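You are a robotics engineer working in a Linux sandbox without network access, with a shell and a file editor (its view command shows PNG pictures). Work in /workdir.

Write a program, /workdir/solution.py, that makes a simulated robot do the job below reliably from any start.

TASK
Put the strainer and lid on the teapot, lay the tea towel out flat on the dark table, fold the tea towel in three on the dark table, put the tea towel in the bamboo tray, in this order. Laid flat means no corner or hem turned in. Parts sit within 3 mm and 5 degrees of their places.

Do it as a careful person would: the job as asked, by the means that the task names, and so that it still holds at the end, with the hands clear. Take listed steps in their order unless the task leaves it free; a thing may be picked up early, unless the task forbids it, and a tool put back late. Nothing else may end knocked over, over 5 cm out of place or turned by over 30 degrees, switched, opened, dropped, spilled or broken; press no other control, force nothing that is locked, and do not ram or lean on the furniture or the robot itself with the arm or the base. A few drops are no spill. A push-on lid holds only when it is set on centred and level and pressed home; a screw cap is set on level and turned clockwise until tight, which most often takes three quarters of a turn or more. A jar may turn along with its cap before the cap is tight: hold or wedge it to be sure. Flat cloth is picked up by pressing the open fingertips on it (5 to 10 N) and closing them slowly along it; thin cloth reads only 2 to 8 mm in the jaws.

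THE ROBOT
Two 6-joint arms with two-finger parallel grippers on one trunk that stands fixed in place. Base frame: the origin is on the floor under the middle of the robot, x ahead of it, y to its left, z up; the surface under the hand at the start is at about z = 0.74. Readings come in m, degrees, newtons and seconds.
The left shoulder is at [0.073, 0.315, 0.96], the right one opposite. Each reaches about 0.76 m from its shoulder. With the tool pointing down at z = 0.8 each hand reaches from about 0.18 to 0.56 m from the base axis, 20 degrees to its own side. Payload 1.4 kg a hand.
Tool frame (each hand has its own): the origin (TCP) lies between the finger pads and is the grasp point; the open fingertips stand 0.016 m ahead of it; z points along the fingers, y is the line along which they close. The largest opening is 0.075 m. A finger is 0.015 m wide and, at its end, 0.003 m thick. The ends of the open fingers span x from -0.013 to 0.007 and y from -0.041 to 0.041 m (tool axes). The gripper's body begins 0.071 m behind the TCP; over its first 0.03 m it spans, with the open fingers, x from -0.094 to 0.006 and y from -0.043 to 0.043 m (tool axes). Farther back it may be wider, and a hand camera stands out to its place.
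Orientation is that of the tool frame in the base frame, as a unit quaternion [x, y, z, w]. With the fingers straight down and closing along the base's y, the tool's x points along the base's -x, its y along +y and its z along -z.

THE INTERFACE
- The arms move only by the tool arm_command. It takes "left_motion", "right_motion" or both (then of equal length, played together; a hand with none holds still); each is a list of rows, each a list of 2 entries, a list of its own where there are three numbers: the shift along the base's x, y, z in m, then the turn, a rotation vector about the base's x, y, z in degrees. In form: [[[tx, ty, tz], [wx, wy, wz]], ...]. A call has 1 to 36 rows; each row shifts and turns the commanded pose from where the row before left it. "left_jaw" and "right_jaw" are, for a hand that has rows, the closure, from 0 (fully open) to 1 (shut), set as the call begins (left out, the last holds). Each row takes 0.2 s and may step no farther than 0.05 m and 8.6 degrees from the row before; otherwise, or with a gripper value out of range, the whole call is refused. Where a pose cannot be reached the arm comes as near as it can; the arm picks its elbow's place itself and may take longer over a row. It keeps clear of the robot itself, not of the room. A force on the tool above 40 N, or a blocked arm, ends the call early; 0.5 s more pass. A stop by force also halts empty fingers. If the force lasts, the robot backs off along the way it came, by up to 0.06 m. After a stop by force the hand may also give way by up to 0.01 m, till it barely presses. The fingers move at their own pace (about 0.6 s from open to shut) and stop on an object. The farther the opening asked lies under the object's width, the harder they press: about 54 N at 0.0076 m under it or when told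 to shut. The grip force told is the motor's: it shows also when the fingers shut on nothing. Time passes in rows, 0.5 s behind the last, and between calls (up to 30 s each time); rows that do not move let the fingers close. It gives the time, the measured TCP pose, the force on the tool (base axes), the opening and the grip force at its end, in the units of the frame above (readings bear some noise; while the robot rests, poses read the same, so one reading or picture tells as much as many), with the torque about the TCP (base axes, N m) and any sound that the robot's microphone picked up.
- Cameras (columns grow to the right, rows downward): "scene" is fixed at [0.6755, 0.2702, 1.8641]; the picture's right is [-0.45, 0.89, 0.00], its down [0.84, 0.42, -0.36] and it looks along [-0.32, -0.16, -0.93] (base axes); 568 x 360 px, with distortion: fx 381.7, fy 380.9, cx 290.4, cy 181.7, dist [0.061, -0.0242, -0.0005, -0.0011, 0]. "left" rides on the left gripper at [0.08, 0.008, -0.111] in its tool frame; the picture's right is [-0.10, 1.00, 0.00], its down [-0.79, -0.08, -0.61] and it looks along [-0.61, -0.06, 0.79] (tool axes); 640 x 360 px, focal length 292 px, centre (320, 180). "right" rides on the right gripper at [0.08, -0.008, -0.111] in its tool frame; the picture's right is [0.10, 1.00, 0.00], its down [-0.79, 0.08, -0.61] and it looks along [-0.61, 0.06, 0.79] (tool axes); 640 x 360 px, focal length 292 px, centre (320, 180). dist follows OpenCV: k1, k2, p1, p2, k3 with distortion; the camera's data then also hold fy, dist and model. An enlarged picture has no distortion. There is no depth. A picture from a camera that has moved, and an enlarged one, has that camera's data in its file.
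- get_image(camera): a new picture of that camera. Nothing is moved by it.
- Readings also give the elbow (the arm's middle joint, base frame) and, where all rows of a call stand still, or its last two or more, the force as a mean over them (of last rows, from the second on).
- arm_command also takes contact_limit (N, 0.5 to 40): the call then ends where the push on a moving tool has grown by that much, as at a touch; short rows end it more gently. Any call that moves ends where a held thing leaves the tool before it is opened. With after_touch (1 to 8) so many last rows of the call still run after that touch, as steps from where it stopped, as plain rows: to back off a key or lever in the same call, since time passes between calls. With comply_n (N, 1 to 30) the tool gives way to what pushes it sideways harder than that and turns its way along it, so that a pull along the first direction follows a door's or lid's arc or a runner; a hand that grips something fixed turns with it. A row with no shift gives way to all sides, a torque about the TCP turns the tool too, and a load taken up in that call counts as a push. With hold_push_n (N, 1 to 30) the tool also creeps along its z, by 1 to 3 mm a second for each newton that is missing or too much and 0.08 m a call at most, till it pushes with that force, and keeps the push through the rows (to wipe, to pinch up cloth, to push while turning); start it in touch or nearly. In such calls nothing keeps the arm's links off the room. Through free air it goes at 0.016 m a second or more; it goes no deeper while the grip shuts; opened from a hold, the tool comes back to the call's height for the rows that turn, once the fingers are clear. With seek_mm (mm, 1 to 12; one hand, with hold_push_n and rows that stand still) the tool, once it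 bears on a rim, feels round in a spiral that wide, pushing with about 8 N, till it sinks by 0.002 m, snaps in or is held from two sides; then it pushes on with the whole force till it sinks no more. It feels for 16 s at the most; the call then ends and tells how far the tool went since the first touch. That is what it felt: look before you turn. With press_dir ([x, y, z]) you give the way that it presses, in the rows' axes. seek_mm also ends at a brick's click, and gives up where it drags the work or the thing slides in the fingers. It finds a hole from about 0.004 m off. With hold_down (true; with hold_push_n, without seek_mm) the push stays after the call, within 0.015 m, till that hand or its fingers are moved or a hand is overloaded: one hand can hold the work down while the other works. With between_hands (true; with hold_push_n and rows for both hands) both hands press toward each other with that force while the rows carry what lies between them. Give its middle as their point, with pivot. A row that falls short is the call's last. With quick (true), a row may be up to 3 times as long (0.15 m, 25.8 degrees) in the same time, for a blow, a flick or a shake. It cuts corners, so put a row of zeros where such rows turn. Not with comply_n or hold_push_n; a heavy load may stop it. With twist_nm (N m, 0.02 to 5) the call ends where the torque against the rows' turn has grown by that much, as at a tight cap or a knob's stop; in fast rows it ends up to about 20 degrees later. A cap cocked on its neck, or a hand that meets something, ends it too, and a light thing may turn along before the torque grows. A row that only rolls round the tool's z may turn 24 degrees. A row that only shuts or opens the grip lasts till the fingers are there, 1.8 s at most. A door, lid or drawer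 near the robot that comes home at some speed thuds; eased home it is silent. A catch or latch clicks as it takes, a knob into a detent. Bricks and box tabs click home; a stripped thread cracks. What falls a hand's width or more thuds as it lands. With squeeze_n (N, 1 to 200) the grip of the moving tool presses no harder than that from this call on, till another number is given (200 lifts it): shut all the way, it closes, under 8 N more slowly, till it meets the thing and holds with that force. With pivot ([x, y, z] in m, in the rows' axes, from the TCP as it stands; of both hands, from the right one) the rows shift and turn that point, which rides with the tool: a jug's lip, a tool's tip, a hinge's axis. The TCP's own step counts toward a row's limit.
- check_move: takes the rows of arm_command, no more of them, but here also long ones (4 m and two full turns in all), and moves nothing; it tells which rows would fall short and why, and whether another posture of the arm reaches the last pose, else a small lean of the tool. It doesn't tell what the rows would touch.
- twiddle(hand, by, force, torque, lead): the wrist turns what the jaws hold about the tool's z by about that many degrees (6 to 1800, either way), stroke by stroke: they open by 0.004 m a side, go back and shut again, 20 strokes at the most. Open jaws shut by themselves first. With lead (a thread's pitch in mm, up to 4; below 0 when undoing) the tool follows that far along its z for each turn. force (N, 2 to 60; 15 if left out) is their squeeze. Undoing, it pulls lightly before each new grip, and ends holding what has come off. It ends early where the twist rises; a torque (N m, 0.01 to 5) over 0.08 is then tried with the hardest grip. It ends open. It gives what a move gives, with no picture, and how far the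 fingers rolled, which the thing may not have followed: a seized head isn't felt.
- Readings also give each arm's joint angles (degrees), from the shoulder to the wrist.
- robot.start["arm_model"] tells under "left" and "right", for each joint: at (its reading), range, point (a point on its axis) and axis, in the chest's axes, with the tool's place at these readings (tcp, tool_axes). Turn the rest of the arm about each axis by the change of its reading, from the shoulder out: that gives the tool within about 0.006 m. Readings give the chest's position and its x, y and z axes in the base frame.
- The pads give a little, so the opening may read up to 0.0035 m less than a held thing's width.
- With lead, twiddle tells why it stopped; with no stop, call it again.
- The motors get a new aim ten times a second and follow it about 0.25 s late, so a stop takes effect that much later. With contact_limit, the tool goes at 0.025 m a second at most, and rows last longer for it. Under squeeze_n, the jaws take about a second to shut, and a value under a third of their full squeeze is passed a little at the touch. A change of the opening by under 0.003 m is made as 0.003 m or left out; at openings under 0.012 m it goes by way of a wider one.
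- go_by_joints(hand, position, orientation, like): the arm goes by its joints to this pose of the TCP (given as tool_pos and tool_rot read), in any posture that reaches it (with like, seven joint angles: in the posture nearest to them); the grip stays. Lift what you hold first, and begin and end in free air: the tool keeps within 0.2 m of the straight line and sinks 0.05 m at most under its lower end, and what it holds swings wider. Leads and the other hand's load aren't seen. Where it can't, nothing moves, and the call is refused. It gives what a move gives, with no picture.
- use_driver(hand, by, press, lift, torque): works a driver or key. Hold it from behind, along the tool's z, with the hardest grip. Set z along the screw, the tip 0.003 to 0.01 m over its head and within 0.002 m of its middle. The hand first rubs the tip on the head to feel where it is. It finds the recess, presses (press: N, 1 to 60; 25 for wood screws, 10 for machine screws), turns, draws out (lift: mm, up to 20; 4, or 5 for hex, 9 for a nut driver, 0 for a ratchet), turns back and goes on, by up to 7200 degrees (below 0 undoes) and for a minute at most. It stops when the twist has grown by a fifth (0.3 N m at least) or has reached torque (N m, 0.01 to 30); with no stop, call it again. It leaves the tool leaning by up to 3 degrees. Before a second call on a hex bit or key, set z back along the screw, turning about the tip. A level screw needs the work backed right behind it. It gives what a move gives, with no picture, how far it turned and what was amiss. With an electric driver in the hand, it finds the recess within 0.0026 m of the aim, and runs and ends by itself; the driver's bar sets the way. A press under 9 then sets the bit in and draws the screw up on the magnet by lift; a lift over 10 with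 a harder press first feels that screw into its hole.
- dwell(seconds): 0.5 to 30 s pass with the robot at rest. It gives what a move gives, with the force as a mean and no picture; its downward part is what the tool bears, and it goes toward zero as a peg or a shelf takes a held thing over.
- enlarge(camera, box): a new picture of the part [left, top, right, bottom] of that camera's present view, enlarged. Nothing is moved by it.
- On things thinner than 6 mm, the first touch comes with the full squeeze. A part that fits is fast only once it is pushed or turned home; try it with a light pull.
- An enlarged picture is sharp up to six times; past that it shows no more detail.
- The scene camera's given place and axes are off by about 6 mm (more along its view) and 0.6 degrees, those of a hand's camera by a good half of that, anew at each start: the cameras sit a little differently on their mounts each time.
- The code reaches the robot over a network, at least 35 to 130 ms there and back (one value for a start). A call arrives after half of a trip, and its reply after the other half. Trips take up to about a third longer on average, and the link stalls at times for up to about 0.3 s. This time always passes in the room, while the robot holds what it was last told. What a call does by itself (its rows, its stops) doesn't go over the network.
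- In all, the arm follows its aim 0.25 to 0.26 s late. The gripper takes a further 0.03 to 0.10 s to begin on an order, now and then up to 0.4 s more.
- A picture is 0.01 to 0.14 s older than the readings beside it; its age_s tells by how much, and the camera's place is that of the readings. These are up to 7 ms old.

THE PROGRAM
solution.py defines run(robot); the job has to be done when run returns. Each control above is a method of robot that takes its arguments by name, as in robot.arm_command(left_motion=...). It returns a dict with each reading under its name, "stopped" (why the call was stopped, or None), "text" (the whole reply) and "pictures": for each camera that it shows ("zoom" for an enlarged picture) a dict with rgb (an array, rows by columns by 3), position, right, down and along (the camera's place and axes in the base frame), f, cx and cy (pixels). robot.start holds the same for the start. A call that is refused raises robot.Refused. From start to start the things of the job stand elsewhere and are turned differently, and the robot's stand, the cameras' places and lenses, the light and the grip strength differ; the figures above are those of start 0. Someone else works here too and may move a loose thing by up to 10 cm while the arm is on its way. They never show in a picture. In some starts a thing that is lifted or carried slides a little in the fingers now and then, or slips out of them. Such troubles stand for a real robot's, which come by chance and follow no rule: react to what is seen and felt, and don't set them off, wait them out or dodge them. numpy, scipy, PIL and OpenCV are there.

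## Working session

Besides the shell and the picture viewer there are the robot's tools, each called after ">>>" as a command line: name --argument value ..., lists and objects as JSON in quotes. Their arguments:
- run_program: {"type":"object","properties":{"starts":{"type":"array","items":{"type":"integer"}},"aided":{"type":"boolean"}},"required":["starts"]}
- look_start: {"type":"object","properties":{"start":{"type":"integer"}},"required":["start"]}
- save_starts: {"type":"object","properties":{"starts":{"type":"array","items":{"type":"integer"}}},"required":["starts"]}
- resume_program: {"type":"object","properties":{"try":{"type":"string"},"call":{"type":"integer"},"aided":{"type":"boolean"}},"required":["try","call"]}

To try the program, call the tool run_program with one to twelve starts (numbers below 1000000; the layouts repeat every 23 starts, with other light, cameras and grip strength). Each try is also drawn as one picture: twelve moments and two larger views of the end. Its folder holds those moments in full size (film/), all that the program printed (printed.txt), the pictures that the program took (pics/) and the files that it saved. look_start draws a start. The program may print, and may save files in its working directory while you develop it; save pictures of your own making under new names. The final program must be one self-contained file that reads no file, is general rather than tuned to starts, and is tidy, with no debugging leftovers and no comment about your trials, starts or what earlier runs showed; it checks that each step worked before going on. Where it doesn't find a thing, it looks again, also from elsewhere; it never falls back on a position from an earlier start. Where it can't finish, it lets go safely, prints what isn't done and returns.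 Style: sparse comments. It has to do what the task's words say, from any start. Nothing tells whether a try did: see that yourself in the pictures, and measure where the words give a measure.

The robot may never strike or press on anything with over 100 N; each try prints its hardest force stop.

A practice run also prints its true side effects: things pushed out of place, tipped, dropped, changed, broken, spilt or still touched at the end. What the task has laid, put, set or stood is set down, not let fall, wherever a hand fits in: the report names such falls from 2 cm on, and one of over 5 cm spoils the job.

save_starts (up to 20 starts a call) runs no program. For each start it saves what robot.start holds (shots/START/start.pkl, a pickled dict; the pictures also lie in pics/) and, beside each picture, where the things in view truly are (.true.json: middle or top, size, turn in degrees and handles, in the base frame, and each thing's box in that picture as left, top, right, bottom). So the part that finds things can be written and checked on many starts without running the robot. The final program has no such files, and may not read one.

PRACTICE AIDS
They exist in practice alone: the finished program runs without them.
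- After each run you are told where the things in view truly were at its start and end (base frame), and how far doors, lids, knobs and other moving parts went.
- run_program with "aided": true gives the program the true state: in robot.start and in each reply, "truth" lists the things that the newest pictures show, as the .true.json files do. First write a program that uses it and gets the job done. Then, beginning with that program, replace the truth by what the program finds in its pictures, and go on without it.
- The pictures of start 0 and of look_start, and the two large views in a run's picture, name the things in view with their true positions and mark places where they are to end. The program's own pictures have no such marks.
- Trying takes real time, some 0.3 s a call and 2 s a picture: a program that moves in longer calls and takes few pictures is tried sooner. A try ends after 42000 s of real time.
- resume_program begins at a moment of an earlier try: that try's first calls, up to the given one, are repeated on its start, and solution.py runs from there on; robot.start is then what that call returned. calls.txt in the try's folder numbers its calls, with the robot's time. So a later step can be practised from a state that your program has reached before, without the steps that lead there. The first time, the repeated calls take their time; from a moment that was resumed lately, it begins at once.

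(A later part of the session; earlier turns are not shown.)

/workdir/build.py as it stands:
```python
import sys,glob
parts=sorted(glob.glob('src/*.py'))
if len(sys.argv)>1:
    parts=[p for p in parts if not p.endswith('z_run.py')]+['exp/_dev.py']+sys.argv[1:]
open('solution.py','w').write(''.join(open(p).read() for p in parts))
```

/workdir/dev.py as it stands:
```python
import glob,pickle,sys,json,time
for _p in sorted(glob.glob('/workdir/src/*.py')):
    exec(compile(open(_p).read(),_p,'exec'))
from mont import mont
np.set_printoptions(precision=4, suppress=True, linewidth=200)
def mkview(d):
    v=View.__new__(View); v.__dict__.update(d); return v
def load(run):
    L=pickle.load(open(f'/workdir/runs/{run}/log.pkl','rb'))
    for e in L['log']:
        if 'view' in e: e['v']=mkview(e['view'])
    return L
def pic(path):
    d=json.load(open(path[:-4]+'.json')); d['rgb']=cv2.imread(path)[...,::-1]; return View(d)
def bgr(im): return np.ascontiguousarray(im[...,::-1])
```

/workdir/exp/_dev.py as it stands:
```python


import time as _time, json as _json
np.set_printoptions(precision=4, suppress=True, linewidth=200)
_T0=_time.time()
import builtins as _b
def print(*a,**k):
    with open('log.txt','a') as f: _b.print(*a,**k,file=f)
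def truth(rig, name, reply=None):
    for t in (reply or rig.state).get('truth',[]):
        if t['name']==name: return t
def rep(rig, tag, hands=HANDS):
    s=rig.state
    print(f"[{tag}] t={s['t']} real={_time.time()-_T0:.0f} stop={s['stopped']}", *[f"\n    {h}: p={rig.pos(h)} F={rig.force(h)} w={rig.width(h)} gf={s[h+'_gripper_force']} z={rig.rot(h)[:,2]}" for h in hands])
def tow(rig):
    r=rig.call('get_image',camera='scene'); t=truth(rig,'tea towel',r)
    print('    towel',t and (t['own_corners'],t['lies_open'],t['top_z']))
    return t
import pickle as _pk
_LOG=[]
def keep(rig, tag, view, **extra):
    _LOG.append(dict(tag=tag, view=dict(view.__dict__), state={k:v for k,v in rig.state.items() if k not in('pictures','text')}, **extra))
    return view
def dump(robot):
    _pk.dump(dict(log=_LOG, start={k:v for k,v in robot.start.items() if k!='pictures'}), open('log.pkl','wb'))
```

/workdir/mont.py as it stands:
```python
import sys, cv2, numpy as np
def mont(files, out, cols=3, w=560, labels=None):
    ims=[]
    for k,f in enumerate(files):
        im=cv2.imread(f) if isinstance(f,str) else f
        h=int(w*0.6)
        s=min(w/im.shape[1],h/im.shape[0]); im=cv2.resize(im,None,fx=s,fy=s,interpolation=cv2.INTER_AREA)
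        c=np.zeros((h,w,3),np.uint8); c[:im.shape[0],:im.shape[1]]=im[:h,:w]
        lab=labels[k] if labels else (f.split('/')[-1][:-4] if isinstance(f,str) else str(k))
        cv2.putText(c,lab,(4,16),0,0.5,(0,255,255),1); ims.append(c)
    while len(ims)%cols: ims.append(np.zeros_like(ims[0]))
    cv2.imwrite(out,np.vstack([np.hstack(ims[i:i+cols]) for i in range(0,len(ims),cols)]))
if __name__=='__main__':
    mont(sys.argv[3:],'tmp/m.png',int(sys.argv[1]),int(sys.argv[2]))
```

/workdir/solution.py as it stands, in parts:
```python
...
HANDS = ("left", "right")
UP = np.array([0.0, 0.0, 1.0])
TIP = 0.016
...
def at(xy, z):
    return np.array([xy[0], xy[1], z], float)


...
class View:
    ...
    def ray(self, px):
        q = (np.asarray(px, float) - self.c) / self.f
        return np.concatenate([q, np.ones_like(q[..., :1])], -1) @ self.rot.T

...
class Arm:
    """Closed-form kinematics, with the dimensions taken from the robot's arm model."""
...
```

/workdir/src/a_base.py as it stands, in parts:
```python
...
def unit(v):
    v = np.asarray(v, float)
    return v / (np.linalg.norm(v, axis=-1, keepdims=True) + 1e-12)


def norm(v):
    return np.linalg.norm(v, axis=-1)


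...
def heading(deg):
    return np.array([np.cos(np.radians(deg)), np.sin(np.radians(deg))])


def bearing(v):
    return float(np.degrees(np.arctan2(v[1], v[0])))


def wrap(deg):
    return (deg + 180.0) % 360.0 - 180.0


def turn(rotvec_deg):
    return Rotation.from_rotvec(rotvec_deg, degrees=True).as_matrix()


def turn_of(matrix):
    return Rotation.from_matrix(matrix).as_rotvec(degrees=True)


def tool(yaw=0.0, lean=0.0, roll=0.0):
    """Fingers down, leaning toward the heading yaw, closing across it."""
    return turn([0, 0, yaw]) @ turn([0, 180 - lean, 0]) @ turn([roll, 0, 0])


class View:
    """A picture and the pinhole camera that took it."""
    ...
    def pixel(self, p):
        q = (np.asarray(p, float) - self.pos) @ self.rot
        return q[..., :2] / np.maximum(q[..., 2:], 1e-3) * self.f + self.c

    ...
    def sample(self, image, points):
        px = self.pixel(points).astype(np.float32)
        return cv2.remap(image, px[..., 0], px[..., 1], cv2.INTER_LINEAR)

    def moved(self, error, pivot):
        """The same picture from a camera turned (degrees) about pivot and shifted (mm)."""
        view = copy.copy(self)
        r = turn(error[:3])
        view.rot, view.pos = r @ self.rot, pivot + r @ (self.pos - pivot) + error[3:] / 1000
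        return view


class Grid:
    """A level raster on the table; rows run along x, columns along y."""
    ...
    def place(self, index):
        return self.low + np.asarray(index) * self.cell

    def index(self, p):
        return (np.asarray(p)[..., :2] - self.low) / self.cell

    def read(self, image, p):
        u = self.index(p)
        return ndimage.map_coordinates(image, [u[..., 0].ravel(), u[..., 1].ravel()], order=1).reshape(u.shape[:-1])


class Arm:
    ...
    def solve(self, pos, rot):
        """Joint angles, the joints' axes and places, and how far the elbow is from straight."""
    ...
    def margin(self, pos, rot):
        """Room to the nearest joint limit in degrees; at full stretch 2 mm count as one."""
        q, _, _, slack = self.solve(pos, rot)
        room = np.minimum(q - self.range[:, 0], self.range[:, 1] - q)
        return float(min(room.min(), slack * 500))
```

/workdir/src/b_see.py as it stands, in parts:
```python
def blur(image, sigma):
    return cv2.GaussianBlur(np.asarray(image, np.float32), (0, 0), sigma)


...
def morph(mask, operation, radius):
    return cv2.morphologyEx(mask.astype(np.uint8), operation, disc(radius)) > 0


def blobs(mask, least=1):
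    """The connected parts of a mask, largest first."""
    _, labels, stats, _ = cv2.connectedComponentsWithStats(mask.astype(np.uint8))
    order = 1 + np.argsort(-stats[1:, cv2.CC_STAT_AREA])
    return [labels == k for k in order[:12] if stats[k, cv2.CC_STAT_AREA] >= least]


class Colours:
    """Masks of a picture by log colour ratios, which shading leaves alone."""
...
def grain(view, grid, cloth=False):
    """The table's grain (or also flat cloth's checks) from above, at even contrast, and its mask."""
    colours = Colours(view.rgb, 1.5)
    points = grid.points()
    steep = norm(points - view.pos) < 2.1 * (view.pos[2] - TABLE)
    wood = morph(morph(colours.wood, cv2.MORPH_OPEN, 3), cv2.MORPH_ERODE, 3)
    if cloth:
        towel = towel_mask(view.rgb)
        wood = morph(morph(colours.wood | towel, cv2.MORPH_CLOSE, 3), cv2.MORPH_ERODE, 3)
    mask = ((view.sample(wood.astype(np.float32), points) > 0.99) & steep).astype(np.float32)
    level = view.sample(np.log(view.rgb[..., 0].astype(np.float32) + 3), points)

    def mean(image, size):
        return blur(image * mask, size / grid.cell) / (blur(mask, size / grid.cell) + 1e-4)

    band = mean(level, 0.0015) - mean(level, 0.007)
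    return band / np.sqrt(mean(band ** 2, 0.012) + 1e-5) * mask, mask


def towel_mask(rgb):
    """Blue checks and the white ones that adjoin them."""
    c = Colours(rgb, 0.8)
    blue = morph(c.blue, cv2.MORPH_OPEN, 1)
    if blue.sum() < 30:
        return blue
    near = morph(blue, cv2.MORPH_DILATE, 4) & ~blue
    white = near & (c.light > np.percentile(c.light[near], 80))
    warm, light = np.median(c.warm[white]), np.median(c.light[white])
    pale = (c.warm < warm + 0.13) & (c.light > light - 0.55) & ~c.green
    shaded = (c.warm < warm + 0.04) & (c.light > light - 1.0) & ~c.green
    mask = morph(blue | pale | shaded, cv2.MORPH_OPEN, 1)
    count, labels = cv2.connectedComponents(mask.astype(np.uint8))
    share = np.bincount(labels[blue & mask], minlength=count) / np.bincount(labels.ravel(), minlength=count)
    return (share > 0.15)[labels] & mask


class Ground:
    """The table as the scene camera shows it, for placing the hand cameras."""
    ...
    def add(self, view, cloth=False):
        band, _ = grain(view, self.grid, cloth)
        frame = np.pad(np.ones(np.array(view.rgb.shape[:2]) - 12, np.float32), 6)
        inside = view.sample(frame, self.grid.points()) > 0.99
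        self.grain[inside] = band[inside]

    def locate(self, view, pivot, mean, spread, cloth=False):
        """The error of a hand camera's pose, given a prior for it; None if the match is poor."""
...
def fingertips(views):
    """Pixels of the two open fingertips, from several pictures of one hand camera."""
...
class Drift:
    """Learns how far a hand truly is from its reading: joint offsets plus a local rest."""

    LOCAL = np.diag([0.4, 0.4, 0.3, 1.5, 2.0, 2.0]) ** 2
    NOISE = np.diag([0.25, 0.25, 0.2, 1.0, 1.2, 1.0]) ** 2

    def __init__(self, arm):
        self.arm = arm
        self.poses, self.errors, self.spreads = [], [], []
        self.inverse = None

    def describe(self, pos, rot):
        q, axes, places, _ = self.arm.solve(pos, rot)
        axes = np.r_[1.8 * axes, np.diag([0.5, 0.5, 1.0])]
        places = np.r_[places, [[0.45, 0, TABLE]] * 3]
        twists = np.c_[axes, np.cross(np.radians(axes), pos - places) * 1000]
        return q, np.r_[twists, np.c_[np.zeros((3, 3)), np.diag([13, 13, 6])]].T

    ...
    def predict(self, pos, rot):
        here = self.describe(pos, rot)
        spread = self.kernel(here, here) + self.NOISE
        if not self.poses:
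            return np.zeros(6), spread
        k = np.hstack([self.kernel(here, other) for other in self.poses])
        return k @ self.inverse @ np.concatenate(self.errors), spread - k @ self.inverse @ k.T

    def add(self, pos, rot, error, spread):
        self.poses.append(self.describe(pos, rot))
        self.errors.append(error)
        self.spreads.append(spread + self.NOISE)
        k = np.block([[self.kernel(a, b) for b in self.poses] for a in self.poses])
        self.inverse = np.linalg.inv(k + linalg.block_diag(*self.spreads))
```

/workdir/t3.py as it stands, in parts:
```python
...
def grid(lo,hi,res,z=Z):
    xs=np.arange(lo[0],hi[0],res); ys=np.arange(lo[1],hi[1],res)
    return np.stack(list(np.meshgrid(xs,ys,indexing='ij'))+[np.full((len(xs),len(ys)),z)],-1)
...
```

```bash
cd /workdir; cat > t8.py <<'EOF'
from dev import *
P=[]
for s in range(40):
    d=pickle.load(open(f'shots/{s}/start.pkl','rb'))
    for h in HANDS:
        v=View(d['pictures'][h]); t=fingertips([v])
        if t is None: continue
        R=Rotation.from_quat(d[h+'_tool_rot']).as_matrix(); p=np.array(d[h+'_tool_pos'])
        o=R.T@(v.pos-p); r=v.ray(t)@R
        q=o+r*((0.016-o[2])/r[:,2])[:,None]
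        P.append(q[:,:2].ravel()*1000)
P=np.array(P); print(len(P),np.median(P,0),1.48*np.median(abs(P-np.median(P,0)),0), np.percentile(P[:,3]-P[:,1],[5,25,50,75,95]),np.percentile(P[:,2]-P[:,0],[5,25,50,75,95]))
# flex regression
import itertools
D={}
for s in (0,1,2,3,5,6):
    L=load(f'006_start{s}'); s0=L['start']
    g=Ground()
    for e in L['log']:
        if e['tag']=='tile': g.add(e['v'])
    for h in HANDS:
        arm=Arm(s0['arm_model'][h],np.array(s0['chest position'])); d=Drift(arm); D[s,h]=[]
        for e in [e for e in L['log'] if e['tag']==h]:
            pos=np.array(e['state'][h+'_tool_pos']); rot=Rotation.from_quat(e['state'][h+'_tool_rot']).as_matrix()
            m,S=d.predict(pos,rot); S=S+np.diag([1,1,.5,4,5,3.])**2
            r=g.locate(e['v'],pos,m,S)
            if r is None: continue
            d.add(pos,rot,r[0],r[1]); D[s,h].append((arm,pos,rot,r))
pickle.dump({k:[(a.__dict__,p,R,r) for a,p,R,r in v] for k,v in D.items()},open('tmp/reg2.pkl','wb'))
EOF
python3 t8.py; cat > t9.py <<'EOF'
from dev import *
D=pickle.load(open('tmp/reg2.pkl','rb'))
for k,v in D.items():
    A=[];Y=[];W=[]
    for ad,pos,rot,r in v:
        arm=Arm.__new__(Arm); arm.__dict__.update(ad)
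        q,ax,pl,_=arm.solve(pos,rot)
        F=Drift(arm).describe(pos,rot)[1]
        com=pl[4]+rot[:,2]*0.06
        tau=np.einsum('ij,ij->i',ax,np.cross(com-pl,-UP))/np.array([1,.3,.3,.06,.06,1])
        T=F[:,:6]/1.8*tau*3
        A.append(np.c_[F,T[:,1:5]]);Y.append(r[0]);W.append(np.linalg.inv(r[1]+Drift.NOISE))
    out=[]
    for n in (12,16):
        H=np.eye(n)+sum(a[:,:n].T@w@a[:,:n] for a,w in zip(A,W)); x=np.linalg.solve(H,sum(a[:,:n].T@w@y for a,w,y in zip(A,W,Y)))
        res=np.array([y-a[:,:n]@x for a,y in zip(A,Y)]); out.append(np.sqrt((res**2).mean(0)).round(1))
    print(k,len(v),*out,(x[12:]*3).round(1))
EOF
python3 t9.py
```

```text
80 [  4.83   -40.6425   6.1732  40.4737] [2.7684 3.062  3.9199 3.72  ] [76.945  78.7643 80.8115 84.286  92.8189] [-1.2135 -0.4103  0.3868  1.5702 14.3578]
(0, 'left') 9 [0.6 0.5 0.6 1.6 3.8 1.6] [0.6 0.4 0.6 1.5 3.5 1.6] [0.3 0.4 0.4 2.1]
(0, 'right') 9 [0.3 0.2 0.1 1.1 4.  1.2] [0.3 0.2 0.1 0.7 3.5 1.3] [0.3 1.2 0.4 2.1]
(1, 'left') 9 [0.4 0.2 0.2 1.  3.  1. ] [0.4 0.2 0.2 1.  2.9 0.8] [ 0.4  0.3  0.  -0.9]
(1, 'right') 9 [0.5 0.2 0.4 1.6 3.  1.4] [0.5 0.2 0.4 1.5 3.  1.4] [ 0.3  0.8  0.2 -1.3]
(2, 'left') 9 [0.4 0.5 0.1 1.4 3.7 1.2] [0.3 0.4 0.1 1.3 3.6 1.2] [0.6 0.8 0.3 1.8]
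(2, 'right') 9 [0.3 0.4 0.1 0.9 2.  1.8] [0.2 0.3 0.1 0.9 1.5 1.9] [0.9 0.2 0.3 1.9]
(3, 'left') 9 [0.2 0.2 0.1 1.1 4.4 0.9] [0.3 0.3 0.1 1.1 4.1 0.6] [ 0.2  2.1 -0.5  1.8]
(3, 'right') 6 [0.6 0.6 0.1 1.5 6.4 2. ] [0.6 0.6 0.1 1.5 5.9 1.9] [ 0.4  4.3 -0.4  2.9]
(5, 'left') 9 [0.2 0.3 0.2 1.1 2.7 1.4] [0.1 0.3 0.2 1.  2.4 0.9] [ 0.8  2.2  0.  -0.3]
(5, 'right') 9 [0.3 0.2 0.1 2.1 4.2 1. ] [0.3 0.2 0.1 1.8 3.8 0.8] [-0.3 -0.6  1.   2.1]
(6, 'left') 9 [0.3 0.3 0.1 1.1 3.6 0.9] [0.3 0.3 0.1 0.6 2.9 0.7] [-0.   1.1  0.6  2.5]
(6, 'right') 9 [0.3 0.3 0.2 1.8 4.1 1.7] [0.3 0.2 0.2 1.8 4.  1.5] [ 0.1  3.5 -1.1 -0.3]
```

```bash
cd /workdir; cat > t10.py <<'EOF'
from dev import *
import dev
def mk(kb,sx,sy,hx,hy):
    def grain(view, grid, cloth=False):
        colours = Colours(view.rgb, 1.5)
        points = grid.points()
        steep = norm(points - view.pos) < 2.1 * (view.pos[2] - TABLE)
        wood = morph(morph(colours.wood, cv2.MORPH_OPEN, 3), cv2.MORPH_ERODE, 3)
        mask = ((view.sample(wood.astype(np.float32), points) > 0.99) & steep).astype(np.float32)
        im=blur(view.rgb,max(0.3,0.5*grid.cell*view.f[0]/(view.pos[2]-TABLE)/1.3))
        level = view.sample(np.log(np.maximum(im[...,0]-kb*im[...,2],0) + 3), points)
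        def mean(image, a,b):
            g=lambda x: cv2.GaussianBlur(x,(0,0),sigmaX=b/grid.cell,sigmaY=a/grid.cell)
            return g(image * mask) / (g(mask) + 1e-4)
        band = mean(level, sx,sy) - mean(level, hx,hy)
        return band / np.sqrt(mean(band ** 2, 0.012,0.012) + 1e-5) * mask, mask
    return grain
Ls={s:load(f'006_start{s}') for s in (0,1,2,3,5,6)}
for cfg in eval(sys.argv[1]):
    dev.grain=mk(*cfg); R=[];C=[];SD=[]
    for s,L in Ls.items():
        s0=L['start']; g=Ground()
        for e in L['log']:
            if e['tag']=='tile': g.add(e['v'])
        for h in HANDS:
            arm=Arm(s0['arm_model'][h],np.array(s0['chest position'])); d=Drift(arm); A=[];Y=[];W=[]
            for e in [e for e in L['log'] if e['tag']==h]:
                pos=np.array(e['state'][h+'_tool_pos']); rot=Rotation.from_quat(e['state'][h+'_tool_rot']).as_matrix()
                m,S=d.predict(pos,rot); S=S+np.diag([.7,.7,.5,3,5,3.])**2
                r=g.locate(e['v'],pos,m,S)
                if r is None: continue
                d.add(pos,rot,r[0],r[1]); A.append(d.poses[-1][1]);Y.append(r[0]);W.append(np.linalg.inv(r[1]+Drift.NOISE));C.append(r[2]);SD.append(np.sqrt(np.diag(r[1])))
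            H=np.eye(12)+sum(a.T@w@a for a,w in zip(A,W)); x=np.linalg.solve(H,sum(a.T@w@y for a,w,y in zip(A,W,Y)))
            R+=[y-a@x for a,y in zip(A,Y)]
    print(cfg,len(R),np.sqrt((np.array(R)**2).mean(0)).round(2),np.percentile(C,[10,50]).round(2),np.median(SD,0).round(1),flush=True)
EOF
python3 t10.py "[(0,.0015,.0015,.007,.007),(0,.0012,.005,.007,.01),(0.6,.0012,.005,.007,.01)]" & python3 t10.py "[(0,.0012,.003,.004,.005),(0.6,.0015,.003,.007,.007),(0.4,.0012,.008,.005,.012)]"; wait
```

```text
(0, 0.0012, 0.003, 0.004, 0.005) 107 [0.32 0.29 0.2  1.32 3.18 1.5 ] [0.56 0.7 ] [0.1 0.1 0.1 0.4 0.6 0.6]
(0, 0.0015, 0.0015, 0.007, 0.007) 105 [0.37 0.35 0.29 1.35 3.63 1.66] [0.52 0.67] [0.1 0.1 0.1 0.4 0.6 0.5]
(0.6, 0.0015, 0.003, 0.007, 0.007) 108 [0.23 0.26 0.15 1.38 2.82 1.11] [0.74 0.84] [0.2 0.2 0.1 0.4 0.8 0.8]
(0, 0.0012, 0.005, 0.007, 0.01) 108 [0.28 0.29 0.23 1.47 3.55 1.54] [0.58 0.75] [0.2 0.2 0.1 0.5 0.8 0.8]
Still running in the background as job /tmp/bash_jobs.1000/700e03809bce (pid 2060).
```

```bash
cd /workdir; kill -- -$(cat /tmp/bash_jobs.1000/700e03809bce/pid) 2>/dev/null; python3 - <<'EOF'
s=open('src/b_see.py').read()
old=s[s.index("    level = view.sample(np.log(view.rgb[..., 0]"):s.index("def towel_mask")]
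new='''    image = blur(view.rgb, max(0.3, 0.4 * grid.cell * view.f[0] / (view.pos[2] - TABLE)))
    level = view.sample(np.log(np.maximum(image[..., 0] - 0.6 * image[..., 2], 0) + 8), points)

    def mean(values, across, along):
        sigma = np.array([across, along]) / grid.cell
        return ndimage.gaussian_filter(values * mask, sigma) / (ndimage.gaussian_filter(mask, sigma) + 1e-4)

    band = mean(level, 0.0015, 0.003) - mean(level, 0.007, 0.007)
    return band / np.sqrt(mean(band ** 2, 0.012, 0.012) + 1e-5) * mask, mask


'''
s=s.replace(old,new)
s=s.replace('''    LOCAL = np.diag([0.4, 0.4, 0.3, 1.5, 2.0, 2.0]) ** 2
    NOISE = np.diag([0.25, 0.25, 0.2, 1.0, 1.2, 1.0]) ** 2''','''    LOCAL = np.diag([0.4, 0.4, 0.3, 2.0, 2.5, 2.0]) ** 2
    NOISE = np.diag([0.25, 0.25, 0.2, 1.0, 2.0, 1.0]) ** 2''')
open('src/b_see.py','w').write(s)
EOF
cat > src/c_rig.py <<'EOF'


class Rig:
    """The robot, with hand poses and hand pictures in the scene camera's frame."""

    FINGERTIPS = np.array([[0.0055, -0.0404, TIP], [0.0055, 0.0404, TIP]])

    def __init__(self, robot):
        self.robot = robot
        self.state = robot.start
        chest = np.array(robot.start["chest position"])
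        self.arms = {h: Arm(robot.start["arm_model"][h], chest) for h in HANDS}
        self.drift = {h: Drift(self.arms[h]) for h in HANDS}
        self.mount = {h: np.zeros(3) for h in HANDS}
        self.scene = View(robot.start["pictures"]["scene"])
        self.ground = Ground()

    def call(self, name, **args):
        reply = getattr(self.robot, name)(**args)
        if "left_tool_pos" in reply:
            self.state = reply
        return reply

    def reading(self, hand):
        return np.array(self.state[hand + "_tool_pos"]), Rotation.from_quat(self.state[hand + "_tool_rot"]).as_matrix()

    def pose(self, hand):
        pos, rot = self.reading(hand)
        error = self.drift[hand].predict(pos, rot)[0]
        return pos + error[3:] / 1000, turn(error[:3]) @ rot

    def pos(self, hand):
        return self.pose(hand)[0]

    def rot(self, hand):
        return self.pose(hand)[1]

    def as_read(self, hand, pos, rot):
        error = self.drift[hand].predict(pos, rot)[0]
        return pos - error[3:] / 1000, turn(-error[:3]) @ rot

    def force(self, hand):
        return np.array(self.state.get(hand + "_mean force") or self.state[hand + "_wrist_force"])

    def width(self, hand):
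        return self.state[hand + "_gripper_width"]

    def picture(self, camera, box=None):
        if box is None:
            view = View(self.call("get_image", camera=camera)["pictures"][camera])
        else:
            view = View(self.call("enlarge", camera=camera, box=[int(round(b)) for b in box])["pictures"]["zoom"])
        if camera in HANDS:
            view.pos = view.pos + self.reading(camera)[1] @ self.mount[camera]
        return view

    def placed(self, hand, view):
        pos, rot = self.reading(hand)
        return view.moved(self.drift[hand].predict(pos, rot)[0], pos)

    def look(self, camera, box=None):
        view = self.picture(camera, box)
        return self.placed(camera, view) if camera in HANDS else view

    def close_up(self, camera, points, whole=None):
        """An enlarged picture that just holds the given points."""
        whole = whole or self.scene
        px = whole.pixel(points).reshape(-1, 2)
        size = np.array(whole.rgb.shape[1::-1])
        half = size / 2 * np.clip((np.ptp(px, axis=0) / size).max(), 1 / 6, 1)
        middle = np.clip((px.min(0) + px.max(0)) / 2, half, size - half)
        return self.look(camera, np.r_[middle - half, middle + half])

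    def learn(self, hand, view, pos, rot, cloth=False):
        mean, spread = self.drift[hand].predict(pos, rot)
        found = self.ground.locate(view, pos, mean, spread * 2, cloth)
        if found:
            self.drift[hand].add(pos, rot, *found[:2])
        return found

    def sight(self, hand, cloth=False):
        """A hand picture that also refines where the hand is."""
        view = self.picture(hand)
        self.learn(hand, view, *self.reading(hand), cloth)
        return self.placed(hand, view)

    def fit_mount(self, hand, shots):
        tips = fingertips([view for view, _, _ in shots])
        if tips is None:
            return False
        view, pos, rot = shots[0]

        def residual(shift):
            return np.r_[(view.pixel(pos + (self.FINGERTIPS - shift / 1000) @ rot.T) - tips).ravel(), shift / 4]

        fit = optimize.least_squares(residual, np.zeros(3))
        if abs(fit.fun).max() > 3:
            return False
        self.mount[hand] = self.mount[hand] + fit.x / 1000
        for view, _, rot in shots:
            view.pos = view.pos + rot @ fit.x / 1000
        return True

    def send(self, rows, jaws=None, **options):
        """Plays rows of any number; returns why they were stopped, if they were."""
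        count = len(next(iter(rows.values())))
        for first in range(0, count, 36):
            args = {h + "_motion": [[np.round(t, 5).tolist(), np.round(w, 3).tolist()]
                                    for t, w in r[first:first + 36]] for h, r in rows.items()}
            args.update({h + "_jaw": float(j) for h, j in (jaws or {}).items()})
            stopped = self.call("arm_command", **args, **options)["stopped"]
            if stopped:
                return stopped
        return None

    def move(self, paths, step=0.045, swing=8.4, jaws=None, **options):
        """Takes each hand through its poses (position, rotation), the hands in step."""
        rows = {h: [] for h in paths}
        last = {h: self.reading(h) for h in paths}
        for k in range(len(next(iter(paths.values())))):
            goal = {h: self.as_read(h, *paths[h][k]) for h in paths}
            legs = {h: (goal[h][0] - last[h][0], turn_of(goal[h][1] @ last[h][1].T)) for h in paths}
            n = max(1, int(np.ceil(max(max(norm(t) / step, norm(w) / swing) for t, w in legs.values()))))
            for h, (t, w) in legs.items():
                rows[h] += [(t / n, w / n)] * n
            last = goal
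        return self.send(rows, jaws, **options)

    def shift(self, shifts, step=0.02, **options):
        n = max(1, int(np.ceil(max(norm(by) for by in shifts.values()) / step)))
        return self.send({h: [(np.array(by) / n, np.zeros(3))] * n for h, by in shifts.items()}, **options)

    def jaws(self, closure, rows=1, **options):
        return self.send({h: [(np.zeros(3), np.zeros(3))] * rows for h in closure}, closure, **options)

    def polar(self, hand, angle, radius, z, lean=0.0):
        """A pose by its bearing (outward is positive) and distance from the arm's foot."""
        yaw = angle if hand == "left" else -angle
        return at(self.arms[hand].base + radius * heading(yaw), z), tool(yaw, lean)

    def park(self, hands=HANDS):
        return self.move({h: [self.polar(h, 65, 0.26, 1.0)] for h in hands})

    def calibrate(self):
        """Finds each hand camera's place from its fingertips, and each hand's from the table's grain."""
        for x in (0.35, 0.6):
            for y in (-0.35, 0.0, 0.35):
                self.ground.add(self.close_up("scene", Grid([x - 0.14, y - 0.18], [x + 0.28, y + 0.36], 0.02).points()[:15, :19]))
        shots = {h: [] for h in HANDS}
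        for angle, radius, z in ((10, 0.3, 0.97), (-10, 0.36, 0.93), (-25, 0.42, 0.9)):
            self.move({h: [self.polar(h, angle, radius, z)] for h in HANDS}, jaws=dict.fromkeys(HANDS, 0))
            for h in HANDS:
                shots[h].append((self.picture(h), *self.reading(h)))
        for h in HANDS:
            print(h, self.fit_mount(h, shots[h]), self.mount[h])
            for shot in shots[h]:
                r = self.learn(h, *shot)
                print('  ', r and (r[0].round(1), round(r[2], 2)))
EOF
cat >> exp/_dev.py <<'EOF'
def rep(rig, tag, hands=HANDS):
    s=rig.state
    print(f"[{tag}] t={s['t']} real={_time.time()-_T0:.0f} {(s['stopped'] or '')[:70]}", *[f"| {h[0]}: {rig.pos(h).round(3)} F={rig.force(h).round(0)} w={rig.width(h)*1000:.1f} gf={s[h+'_gripper_force']}" for h in hands])
def tow(rig, reply=None):
    r=reply or rig.call('get_image',camera='scene'); t=truth(rig,'tea towel',r)
    if t:
        c=np.array(t['own_corners'])
        print('    towel',t['own_corners'],'open',t['lies_open'],'top',t['top_z'],'sides',norm(c-np.roll(c,-1,0)).round(3),'diag',norm(c[:2]-c[2:]).round(3))
    return t
def best_tool(rig,h,p,close_dir,leans=(0,10,20,30,38)):
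    best=None
    for yaw in range(-180,180,10):
        for lean in leans:
            R=tool(yaw,lean); m=min(rig.arms[h].margin(at(p,z)-TIP*R[:,2],R) for z in (0.72,0.80))
            dev=abs(wrap(2*(yaw+90-close_dir)))/2
            cost=dev/30+lean/30+max(0,8-m)
            if best is None or cost<best[0]: best=(cost,yaw,lean)
    return best[1:]
EOF
cat > exp/e4.py <<'EOF'
def run(robot):
    rig=Rig(robot)
    rig.park()
    c=np.array(truth(rig,'tea towel',robot.start)['centre'])
    G=Grid(c[:2]-.17,c[:2]+.17,0.001)
    v=keep(rig,'heap',rig.close_up('scene',G.points()[::20,::20]))
    m=blobs(v.sample(towel_mask(v.rgb).astype(np.float32),G.points(0.745))>0.5)[0]
    P=G.place(np.argwhere(m)); H=P[cv2.convexHull(P.astype(np.float32),returnPoints=False)[:,0]]
    D=norm(H[:,None]-H[None]); i,j=np.unravel_index(D.argmax(),D.shape)
    ends=sorted([H[i],H[j]],key=lambda p:-p[1])
    rig.calibrate(); rep(rig,'cal')
    T={};R={}
    for h,e in zip(HANDS,ends):
        inward=unit(P[norm(P-e)<0.04].mean(0)-e)
        T[h]=e+inward*0.015
        y,l=best_tool(rig,h,T[h],bearing(inward)+90); R[h]=tool(y,l); print(h,T[h],y,l)
    tp=lambda h,z:(at(T[h],z)-TIP*R[h][:,2],R[h])
    rig.move({h:[tp(h,0.86)] for h in HANDS},jaws={h:0.4 for h in HANDS}); rep(rig,'hover')
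    for h in HANDS: keep(rig,h,rig.sight(h),target=T[h])
    rep(rig,'sighted')
    rig.move({h:[tp(h,0.77)] for h in HANDS},step=0.03); rep(rig,'low')
    rig.move({h:[tp(h,0.725)] for h in HANDS},step=0.015); rep(rig,'press')
    for h in HANDS: keep(rig,h,rig.look(h),target=T[h])
    rig.jaws({h:1 for h in HANDS},rows=2); rep(rig,'shut')
    rig.shift({h:[0,0,0.08] for h in HANDS}); rep(rig,'lift'); tow(rig,rig.state)
    for h in HANDS: keep(rig,h,rig.look(h),target=T[h])
    def hold(d,z,x=0.42): return {h:[(np.array([x,s*d/2-0.03,z]),tool(-s*30,40))] for h,s in zip(HANDS,(1,-1))}
    rig.move(hold(0.28,1.06)); rep(rig,'up'); tow(rig)
    for d in (0.36,0.41,0.44,0.46,0.48):
        rig.move(hold(d,1.06),step=0.02); rep(rig,f'd {d}'); tow(rig)
    dump(robot)
EOF
python3 build.py exp/e4.py
```

```text
(no output)
```

>>> run_program --starts '[0,2,5,10]' --aided true

```text
start 0: the program ran to its end; ended at 37 s after 40 calls; force stops 0; side effects: tea towel is still touched; picture: runs/007_start0/film.png
truly, at the start (base frame, m): teapot middle [0.397, 0.52, 0.778], turned 62.0 degrees; tea strainer middle [0.283, 0.29, 0.77], turned -4.0 degrees; teapot lid middle [0.353, 0.19, 0.757], turned -62.0 degrees; tea towel middle [0.385, -0.03, 0.76], its own corners [[0.403, 0.072, 0.741], [0.347, 0.009, 0.741], [0.399, -0.177, 0.741], [0.389, -0.053, 0.796]], 18% lying open; dark table top [0.485, 0.05, 0.74], turned -90.0 degrees; towel tray top [0.41, -0.31, 0.746], turned -90.0 degrees; bamboo tray middle [0.41, -0.31, 0.751], turned -90.0 degrees
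truly, at the end (base frame, m): teapot middle [0.397, 0.52, 0.778], turned 62.0 degrees; tea strainer middle [0.283, 0.29, 0.77], turned -4.0 degrees; teapot lid middle [0.353, 0.19, 0.757], turned -62.0 degrees; tea towel middle [0.431, 0.007, 1.078], its own corners [[0.426, 0.181, 1.042], [0.453, 0.132, 1.011], [0.405, -0.222, 1.036], [0.444, -0.082, 0.975]], 14% lying open; dark table top [0.485, 0.05, 0.74], turned -90.0 degrees; towel tray top [0.41, -0.31, 0.746], turned -90.0 degrees; bamboo tray middle [0.41, -0.31, 0.751], turned -90.0 degrees

start 2: the program ran to its end; ended at 44 s after 40 calls; force stops 0; side effects: tea towel is still touched; picture: runs/007_start2/film.png
truly, at the start (base frame, m): teapot middle [0.479, 0.326, 0.778], turned -41.0 degrees; tea strainer middle [0.296, 0.349, 0.77], turned 75.0 degrees; teapot lid middle [0.348, 0.034, 0.757], turned -171.0 degrees; tea towel middle [0.514, -0.111, 0.76], its own corners [[0.525, 0.004, 0.741], [0.471, -0.075, 0.741], [0.538, -0.246, 0.743], [0.532, -0.143, 0.782]], 21% lying open; dark table top [0.535, -0.05, 0.74], turned -90.0 degrees; towel tray top [0.46, -0.41, 0.746], turned -90.0 degrees; bamboo tray middle [0.46, -0.41, 0.751], turned -90.0 degrees
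truly, at the end (base frame, m): teapot middle [0.479, 0.326, 0.778], turned -41.0 degrees; tea strainer middle [0.296, 0.349, 0.77], turned 75.0 degrees; teapot lid middle [0.348, 0.034, 0.757], turned -171.0 degrees; tea towel middle [0.434, -0.018, 1.039], its own corners [[0.436, 0.177, 1.045], [0.464, 0.067, 0.907], [0.437, -0.23, 1.039], [0.429, -0.062, 0.944]], 15% lying open; dark table top [0.535, -0.05, 0.74], turned -90.0 degrees; towel tray top [0.46, -0.41, 0.746], turned -90.0 degrees; bamboo tray middle [0.46, -0.41, 0.751], turned -90.0 degrees

start 5: the program ran to its end; ended at 39 s after 40 calls; force stops 0; side effects: tea towel is still touched; picture: runs/007_start5/film.png
truly, at the start (base frame, m): teapot middle [0.444, 0.345, 0.778], turned -73.0 degrees; tea strainer middle [0.366, 0.5, 0.77], turned -106.0 degrees; teapot lid middle [0.297, 0.207, 0.757], turned 71.0 degrees; tea towel middle [0.473, -0.055, 0.762], its own corners [[0.435, 0.053, 0.741], [0.428, -0.029, 0.741], [0.561, -0.152, 0.741], [0.434, -0.084, 0.772]], 19% lying open; dark table top [0.485, 0.0, 0.74], turned -90.0 degrees; towel tray top [0.41, -0.36, 0.746], turned -90.0 degrees; bamboo tray middle [0.41, -0.36, 0.751], turned -90.0 degrees
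truly, at the end (base frame, m): teapot middle [0.444, 0.345, 0.778], turned -73.0 degrees; tea strainer middle [0.366, 0.5, 0.77], turned -106.0 degrees; teapot lid middle [0.297, 0.207, 0.757], turned 71.0 degrees; tea towel middle [0.422, 0.019, 1.07], its own corners [[0.433, 0.179, 1.055], [0.418, 0.147, 0.989], [0.423, -0.212, 1.026], [0.411, -0.039, 0.958]], 13% lying open; towel tray top [0.41, -0.36, 0.746], turned -90.0 degrees; bamboo tray middle [0.41, -0.36, 0.751], turned -90.0 degrees

start 10: the program ran to its end; ended at 36 s after 40 calls; force stops 0; side effects: tea towel is still touched; picture: runs/007_start10/film.png
truly, at the start (base frame, m): teapot middle [0.448, 0.303, 0.778], turned 40.0 degrees; tea strainer middle [0.249, 0.283, 0.77], turned -81.0 degrees; teapot lid middle [0.475, 0.137, 0.757], turned -64.0 degrees; tea towel middle [0.411, -0.105, 0.76], its own corners [[0.378, 0.016, 0.741], [0.353, -0.075, 0.741], [0.481, -0.228, 0.741], [0.377, -0.157, 0.77]], 19% lying open; dark table top [0.485, -0.1, 0.74], turned -90.0 degrees; towel tray top [0.41, -0.46, 0.746], turned -90.0 degrees; bamboo tray middle [0.41, -0.46, 0.751], turned -90.0 degrees
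truly, at the end (base frame, m): teapot middle [0.448, 0.303, 0.778], turned 40.0 degrees; tea strainer middle [0.249, 0.283, 0.77], turned -81.0 degrees; teapot lid middle [0.475, 0.137, 0.757], turned -64.0 degrees; tea towel middle [0.424, -0.01, 1.05], its own corners [[0.445, 0.189, 1.042], [0.442, 0.057, 0.894], [0.432, -0.235, 1.057], [0.414, -0.054, 0.971]], 12% lying open; dark table top [0.485, -0.1, 0.74], turned -90.0 degrees; towel tray top [0.41, -0.46, 0.746], turned -90.0 degrees; bamboo tray middle [0.41, -0.46, 0.751], turned -90.0 degrees
```

```bash
cd /workdir; for s in 0 10; do cat $(ls -d runs/*start$s | tail -1)/log.txt | cut -c1-210; done
```

```text
left True [-0.0042  0.0009 -0.0001]
   (array([-1.3, -1.7,  3.1, 12.7, -7. , -6. ]), np.float64(0.89))
   (array([-1.6, -1.1,  3.1, 12.4, -4. , -5.4]), np.float64(0.89))
   (array([-1.7, -0.5,  3. , 14.2, -2.4, -5. ]), np.float64(0.88))
right True [ 0.0038 -0.0014 -0.0031]
   (array([ 1.1,  1.2,  1.8, 19. , -6.9, -2.7]), np.float64(0.85))
   (array([  0.2,   1.6,   1.8,  19.4, -10.9,  -3.4]), np.float64(0.89))
   (array([-0.7,  1.5,  1.9, 18.9, -8.4, -3.7]), np.float64(0.91))
[cal] t=9.8 real=66  | l: [0.457 0.119 0.895] F=[-9.  6. -3.] w=75.0 gf=0.1 | r: [ 0.46  -0.13   0.898] F=[-12.  -8.  -3.] w=75.0 gf=0.0
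left [0.3735 0.0734] -80 0
right [ 0.3964 -0.1702] 80 0
[hover] t=20.8 real=112  | l: [0.372 0.074 0.873] F=[ 4. -4.  0.] w=45.0 gf=0.1 | r: [ 0.397 -0.17   0.873] F=[ 6.  3. -0.] w=45.0 gf=0.0
[sighted] t=20.8 real=119  | l: [0.37  0.076 0.873] F=[ 4. -4.  0.] w=45.0 gf=0.1 | r: [ 0.397 -0.173  0.872] F=[ 6.  3. -0.] w=45.0 gf=0.0
[low] t=23.8 real=129  | l: [0.375 0.07  0.79 ] F=[ 0. -1.  2.] w=45.0 gf=0.2 | r: [ 0.399 -0.169  0.791] F=[3. 0. 2.] w=45.0 gf=0.0
[press] t=25.2 real=145  | l: [0.374 0.074 0.753] F=[-1.  1.  7.] w=44.9 gf=0.0 | r: [ 0.397 -0.172  0.752] F=[-5. -3.  9.] w=45.0 gf=0.2
[shut] t=27.0 real=186  | l: [0.38  0.073 0.753] F=[ 0. -1.  7.] w=3.2 gf=53.5 | r: [ 0.397 -0.17   0.752] F=[-1.  0.  8.] w=2.7 gf=54.4
[lift] t=28.4 real=213  | l: [0.371 0.078 0.815] F=[-3.  3. -1.] w=3.1 gf=54.0 | r: [ 0.393 -0.173  0.813] F=[ 3.  1. -3.] w=2.6 gf=53.5
    towel [[0.371, 0.091, 0.791], [0.344, 0.05, 0.766], [0.377, -0.169, 0.8], [0.373, -0.053, 0.787]] open 0.18 top 0.844 sides [0.055 0.224 0.117 0.144] diag [0.26  0.109]
[up] t=30.8 real=264  | l: [0.419 0.106 1.058] F=[-1. -1. -4.] w=3.1 gf=54.7 | r: [ 0.419 -0.168  1.06 ] F=[-4. -2. -4.] w=2.6 gf=54.1
    towel [[0.422, 0.109, 1.035], [0.428, 0.085, 1.033], [0.405, -0.158, 1.046], [0.404, -0.085, 1.039]] open 0.16 top 1.118 sides [0.025 0.244 0.073 0.195] diag [0.268 0.172]
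[d 0.36] t=32.0 real=299  | l: [0.421 0.149 1.063] F=[ 3. -2.  2.] w=3.1 gf=53.8 | r: [ 0.423 -0.21   1.064] F=[0. 1. 2.] w=2.6 gf=53.9
    towel [[0.425, 0.152, 1.04], [0.429, 0.119, 1.036], [0.41, -0.199, 1.05], [0.388, -0.101, 0.994]] open 0.16 top 1.124 sides [0.033 0.319 0.115 0.26 ] diag [0.351 0.228]
[d 0.41] t=33.1 real=326  | l: [0.419 0.164 1.062] F=[ 2. -5.  1.] w=3.1 gf=54.4 | r: [ 0.42  -0.226  1.061] F=[3. 4. 4.] w=2.6 gf=54.2
    towel [[0.423, 0.166, 1.039], [0.458, 0.131, 1.026], [0.405, -0.212, 1.047], [0.426, -0.103, 0.962]] open 0.13 top 1.119 sides [0.051 0.348 0.14  0.28 ] diag [0.379 0.245]
[d 0.44] t=34.2 real=345  | l: [0.419 0.171 1.063] F=[ 5. -8.  4.] w=3.2 gf=53.6 | r: [ 0.418 -0.232  1.063] F=[4. 7. 3.] w=2.6 gf=54.2
    towel [[0.423, 0.17, 1.04], [0.451, 0.129, 1.027], [0.403, -0.217, 1.05], [0.437, -0.093, 0.966]] open 0.13 top 1.116 sides [0.051 0.35  0.154 0.274] diag [0.388 0.231]
[d 0.46] t=35.3 real=362  | l: [0.422 0.178 1.064] F=[  6. -14.   2.] w=3.2 gf=54.3 | r: [ 0.42  -0.24   1.063] F=[ 1. 15.  1.] w=2.7 gf=53.3
    towel [[0.426, 0.175, 1.042], [0.461, 0.134, 1.019], [0.405, -0.222, 1.05], [0.445, -0.087, 0.972]] open 0.14 top 1.117 sides [0.059 0.362 0.161 0.272] diag [0.398 0.227]
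[d 0.48] t=36.6 real=381  | l: [0.423 0.187 1.063] F=[ -2. -21.  -0.] w=3.5 gf=53.8 | r: [ 0.419 -0.242  1.063] F=[ 5. 16.  3.] w=2.9 gf=53.4
    towel [[0.426, 0.181, 1.042], [0.455, 0.132, 1.012], [0.405, -0.222, 1.036], [0.444, -0.082, 0.975]] open 0.14 top 1.117 sides [0.064 0.358 0.158 0.272] diag [0.404 0.217]
left True [-0.0022  0.0024  0.0049]
   (array([ 2.8, -2.5,  2.5,  5.4,  1.8, -2.3]), np.float64(0.91))
   (array([ 2.2, -3.3,  2.3,  4.7, -5. , -2.1]), np.float64(0.89))
   (array([ 1.5, -4. ,  2.3,  1.9, -9.7, -3.8]), np.float64(0.82))
right True [-0.0016  0.0005  0.001 ]
   (array([ 0.5, -1.4,  0.1, -4.6, -4.5,  0.8]), np.float64(0.77))
   (array([ 1.4, -1.3,  0.3, -3. , -4. , -2.2]), np.float64(0.75))
   (array([ 1.1, -0.7,  0.2, -2.1, -4.9, -2.4]), np.float64(0.85))
[cal] t=9.0 real=65  | l: [0.447 0.115 0.893] F=[-9.  5. -4.] w=75.0 gf=0.0 | r: [ 0.436 -0.125  0.899] F=[-12.  -6.  -3.] w=75.0 gf=0.3
left [ 0.3467 -0.0105] -40 0
right [ 0.454  -0.2336] -70 0
[hover] t=20.4 real=106  | l: [ 0.349 -0.008  0.877] F=[-6.  5. -2.] w=44.9 gf=0.0 | r: [ 0.457 -0.234  0.873] F=[10.  2. -0.] w=44.9 gf=0.1
[sighted] t=20.4 real=112  | l: [ 0.349 -0.01   0.876] F=[-6.  5. -2.] w=44.9 gf=0.0 | r: [ 0.456 -0.233  0.872] F=[10.  2. -0.] w=44.9 gf=0.1
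[low] t=23.1 real=120  | l: [ 0.347 -0.012  0.788] F=[ 3. -2.  1.] w=44.9 gf=0.1 | r: [ 0.454 -0.232  0.791] F=[ 0. -0.  2.] w=44.9 gf=0.1
[press] t=24.5 real=135  | l: [ 0.346 -0.01   0.753] F=[-1.  2.  7.] w=44.9 gf=0.0 | r: [ 0.455 -0.234  0.753] F=[-1.  0.  8.] w=44.9 gf=0.1
[shut] t=26.4 real=167  | l: [ 0.348 -0.008  0.754] F=[-0.  1.  7.] w=7.3 gf=34.7 | r: [ 0.455 -0.234  0.754] F=[-2. -0.  7.] w=2.1 gf=57.3
[lift] t=27.8 real=190  | l: [ 0.343 -0.007  0.813] F=[-2.  3. -1.] w=7.3 gf=33.4 | r: [ 0.451 -0.235  0.813] F=[ 7.  0. -2.] w=2.1 gf=57.2
    towel [[0.359, 0.003, 0.785], [0.352, -0.061, 0.741], [0.456, -0.231, 0.799], [0.389, -0.195, 0.743]] open 0.19 top 0.849 sides [0.078 0.208 0.094 0.205] diag [0.254 0.139]
[up] t=31.1 real=232  | l: [0.419 0.107 1.056] F=[ 3. -3.  1.] w=7.3 gf=34.3 | r: [ 0.426 -0.173  1.06 ] F=[-5. -1. -6.] w=2.1 gf=56.8
    towel [[0.446, 0.109, 1.04], [0.469, 0.095, 0.858], [0.436, -0.163, 1.051], [0.419, -0.072, 0.915]] open 0.18 top 1.123 sides [0.184 0.324 0.165 0.222] diag [0.272 0.183]
[d 0.36] t=32.3 real=251  | l: [0.423 0.15  1.063] F=[ 3. -3.  3.] w=7.3 gf=34.8 | r: [ 0.42  -0.206  1.065] F=[-2.  0. -2.] w=2.1 gf=57.0
    towel [[0.45, 0.15, 1.046], [0.44, 0.096, 0.866], [0.43, -0.194, 1.055], [0.407, -0.032, 0.937]] open 0.17 top 1.13 sides [0.188 0.346 0.202 0.216] diag [0.345 0.15 ]
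[d 0.41] t=33.3 real=267  | l: [0.417 0.169 1.058] F=[-2. -3. -3.] w=7.3 gf=34.4 | r: [ 0.419 -0.229  1.062] F=[3. 4. 4.] w=2.1 gf=57.0
    towel [[0.444, 0.165, 1.041], [0.431, 0.08, 0.867], [0.429, -0.216, 1.053], [0.41, -0.046, 0.945]] open 0.14 top 1.127 sides [0.194 0.35  0.202 0.234] diag [0.381 0.15 ]
[d 0.44] t=34.4 real=286  | l: [0.418 0.181 1.057] F=[-3. -4. -3.] w=7.6 gf=34.8 | r: [ 0.42  -0.24   1.064] F=[3. 4. 3.] w=2.1 gf=57.0
    towel [[0.445, 0.174, 1.04], [0.435, 0.067, 0.876], [0.43, -0.226, 1.055], [0.416, -0.055, 0.949]] open 0.12 top 1.126 sides [0.196 0.343 0.202 0.248] diag [0.401 0.143]
[d 0.46] t=35.4 real=314  | l: [0.417 0.189 1.059] F=[ 1. -7. -2.] w=7.8 gf=36.6 | r: [ 0.421 -0.247  1.065] F=[2. 8. 2.] w=2.1 gf=56.7
    towel [[0.443, 0.181, 1.042], [0.435, 0.06, 0.885], [0.431, -0.232, 1.057], [0.418, -0.056, 0.961]] open 0.12 top 1.128 sides [0.198 0.339 0.201 0.252] diag [0.413 0.14 ]
[d 0.48] t=36.4 real=333  | l: [0.419 0.198 1.059] F=[  4. -13.   0.] w=8.0 gf=37.5 | r: [ 0.422 -0.252  1.065] F=[ 6. 11.  6.] w=2.1 gf=57.2
    towel [[0.445, 0.189, 1.042], [0.442, 0.057, 0.894], [0.432, -0.235, 1.057], [0.414, -0.054, 0.971]] open 0.12 top 1.13 sides [0.198 0.335 0.201 0.255] diag [0.424 0.138]
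```

```bash
cd /workdir
cat runs/007_start0/calls.txt | sed -n '10,24p' | tr '\n' ';'; python3 mont.py 3 560 $(for s in 0 10; do ls runs/007_start$s/pics/*.png | sed -n '19,20p'; ls runs/007_start$s/pics/*.png | tail -1; done) $(ls runs/007_start2/pics/*.png | tail -1) runs/007_start10/film/11*.png runs/007_start0/film/11*.png
```

```text
10 7.0 s get_image;11 7.0 s get_image;12 8.4 s arm_command;13 8.5 s get_image;14 8.6 s get_image;15 9.8 s arm_command;16 9.9 s get_image;17 10.0 s get_image;18 20.8 s arm_command;19 20.9 s get_image;20 21.8 s get_image;21 23.8 s arm_command;22 25.2 s arm_command;23 25.3 s get_image;24 25.4 s get_image;
```

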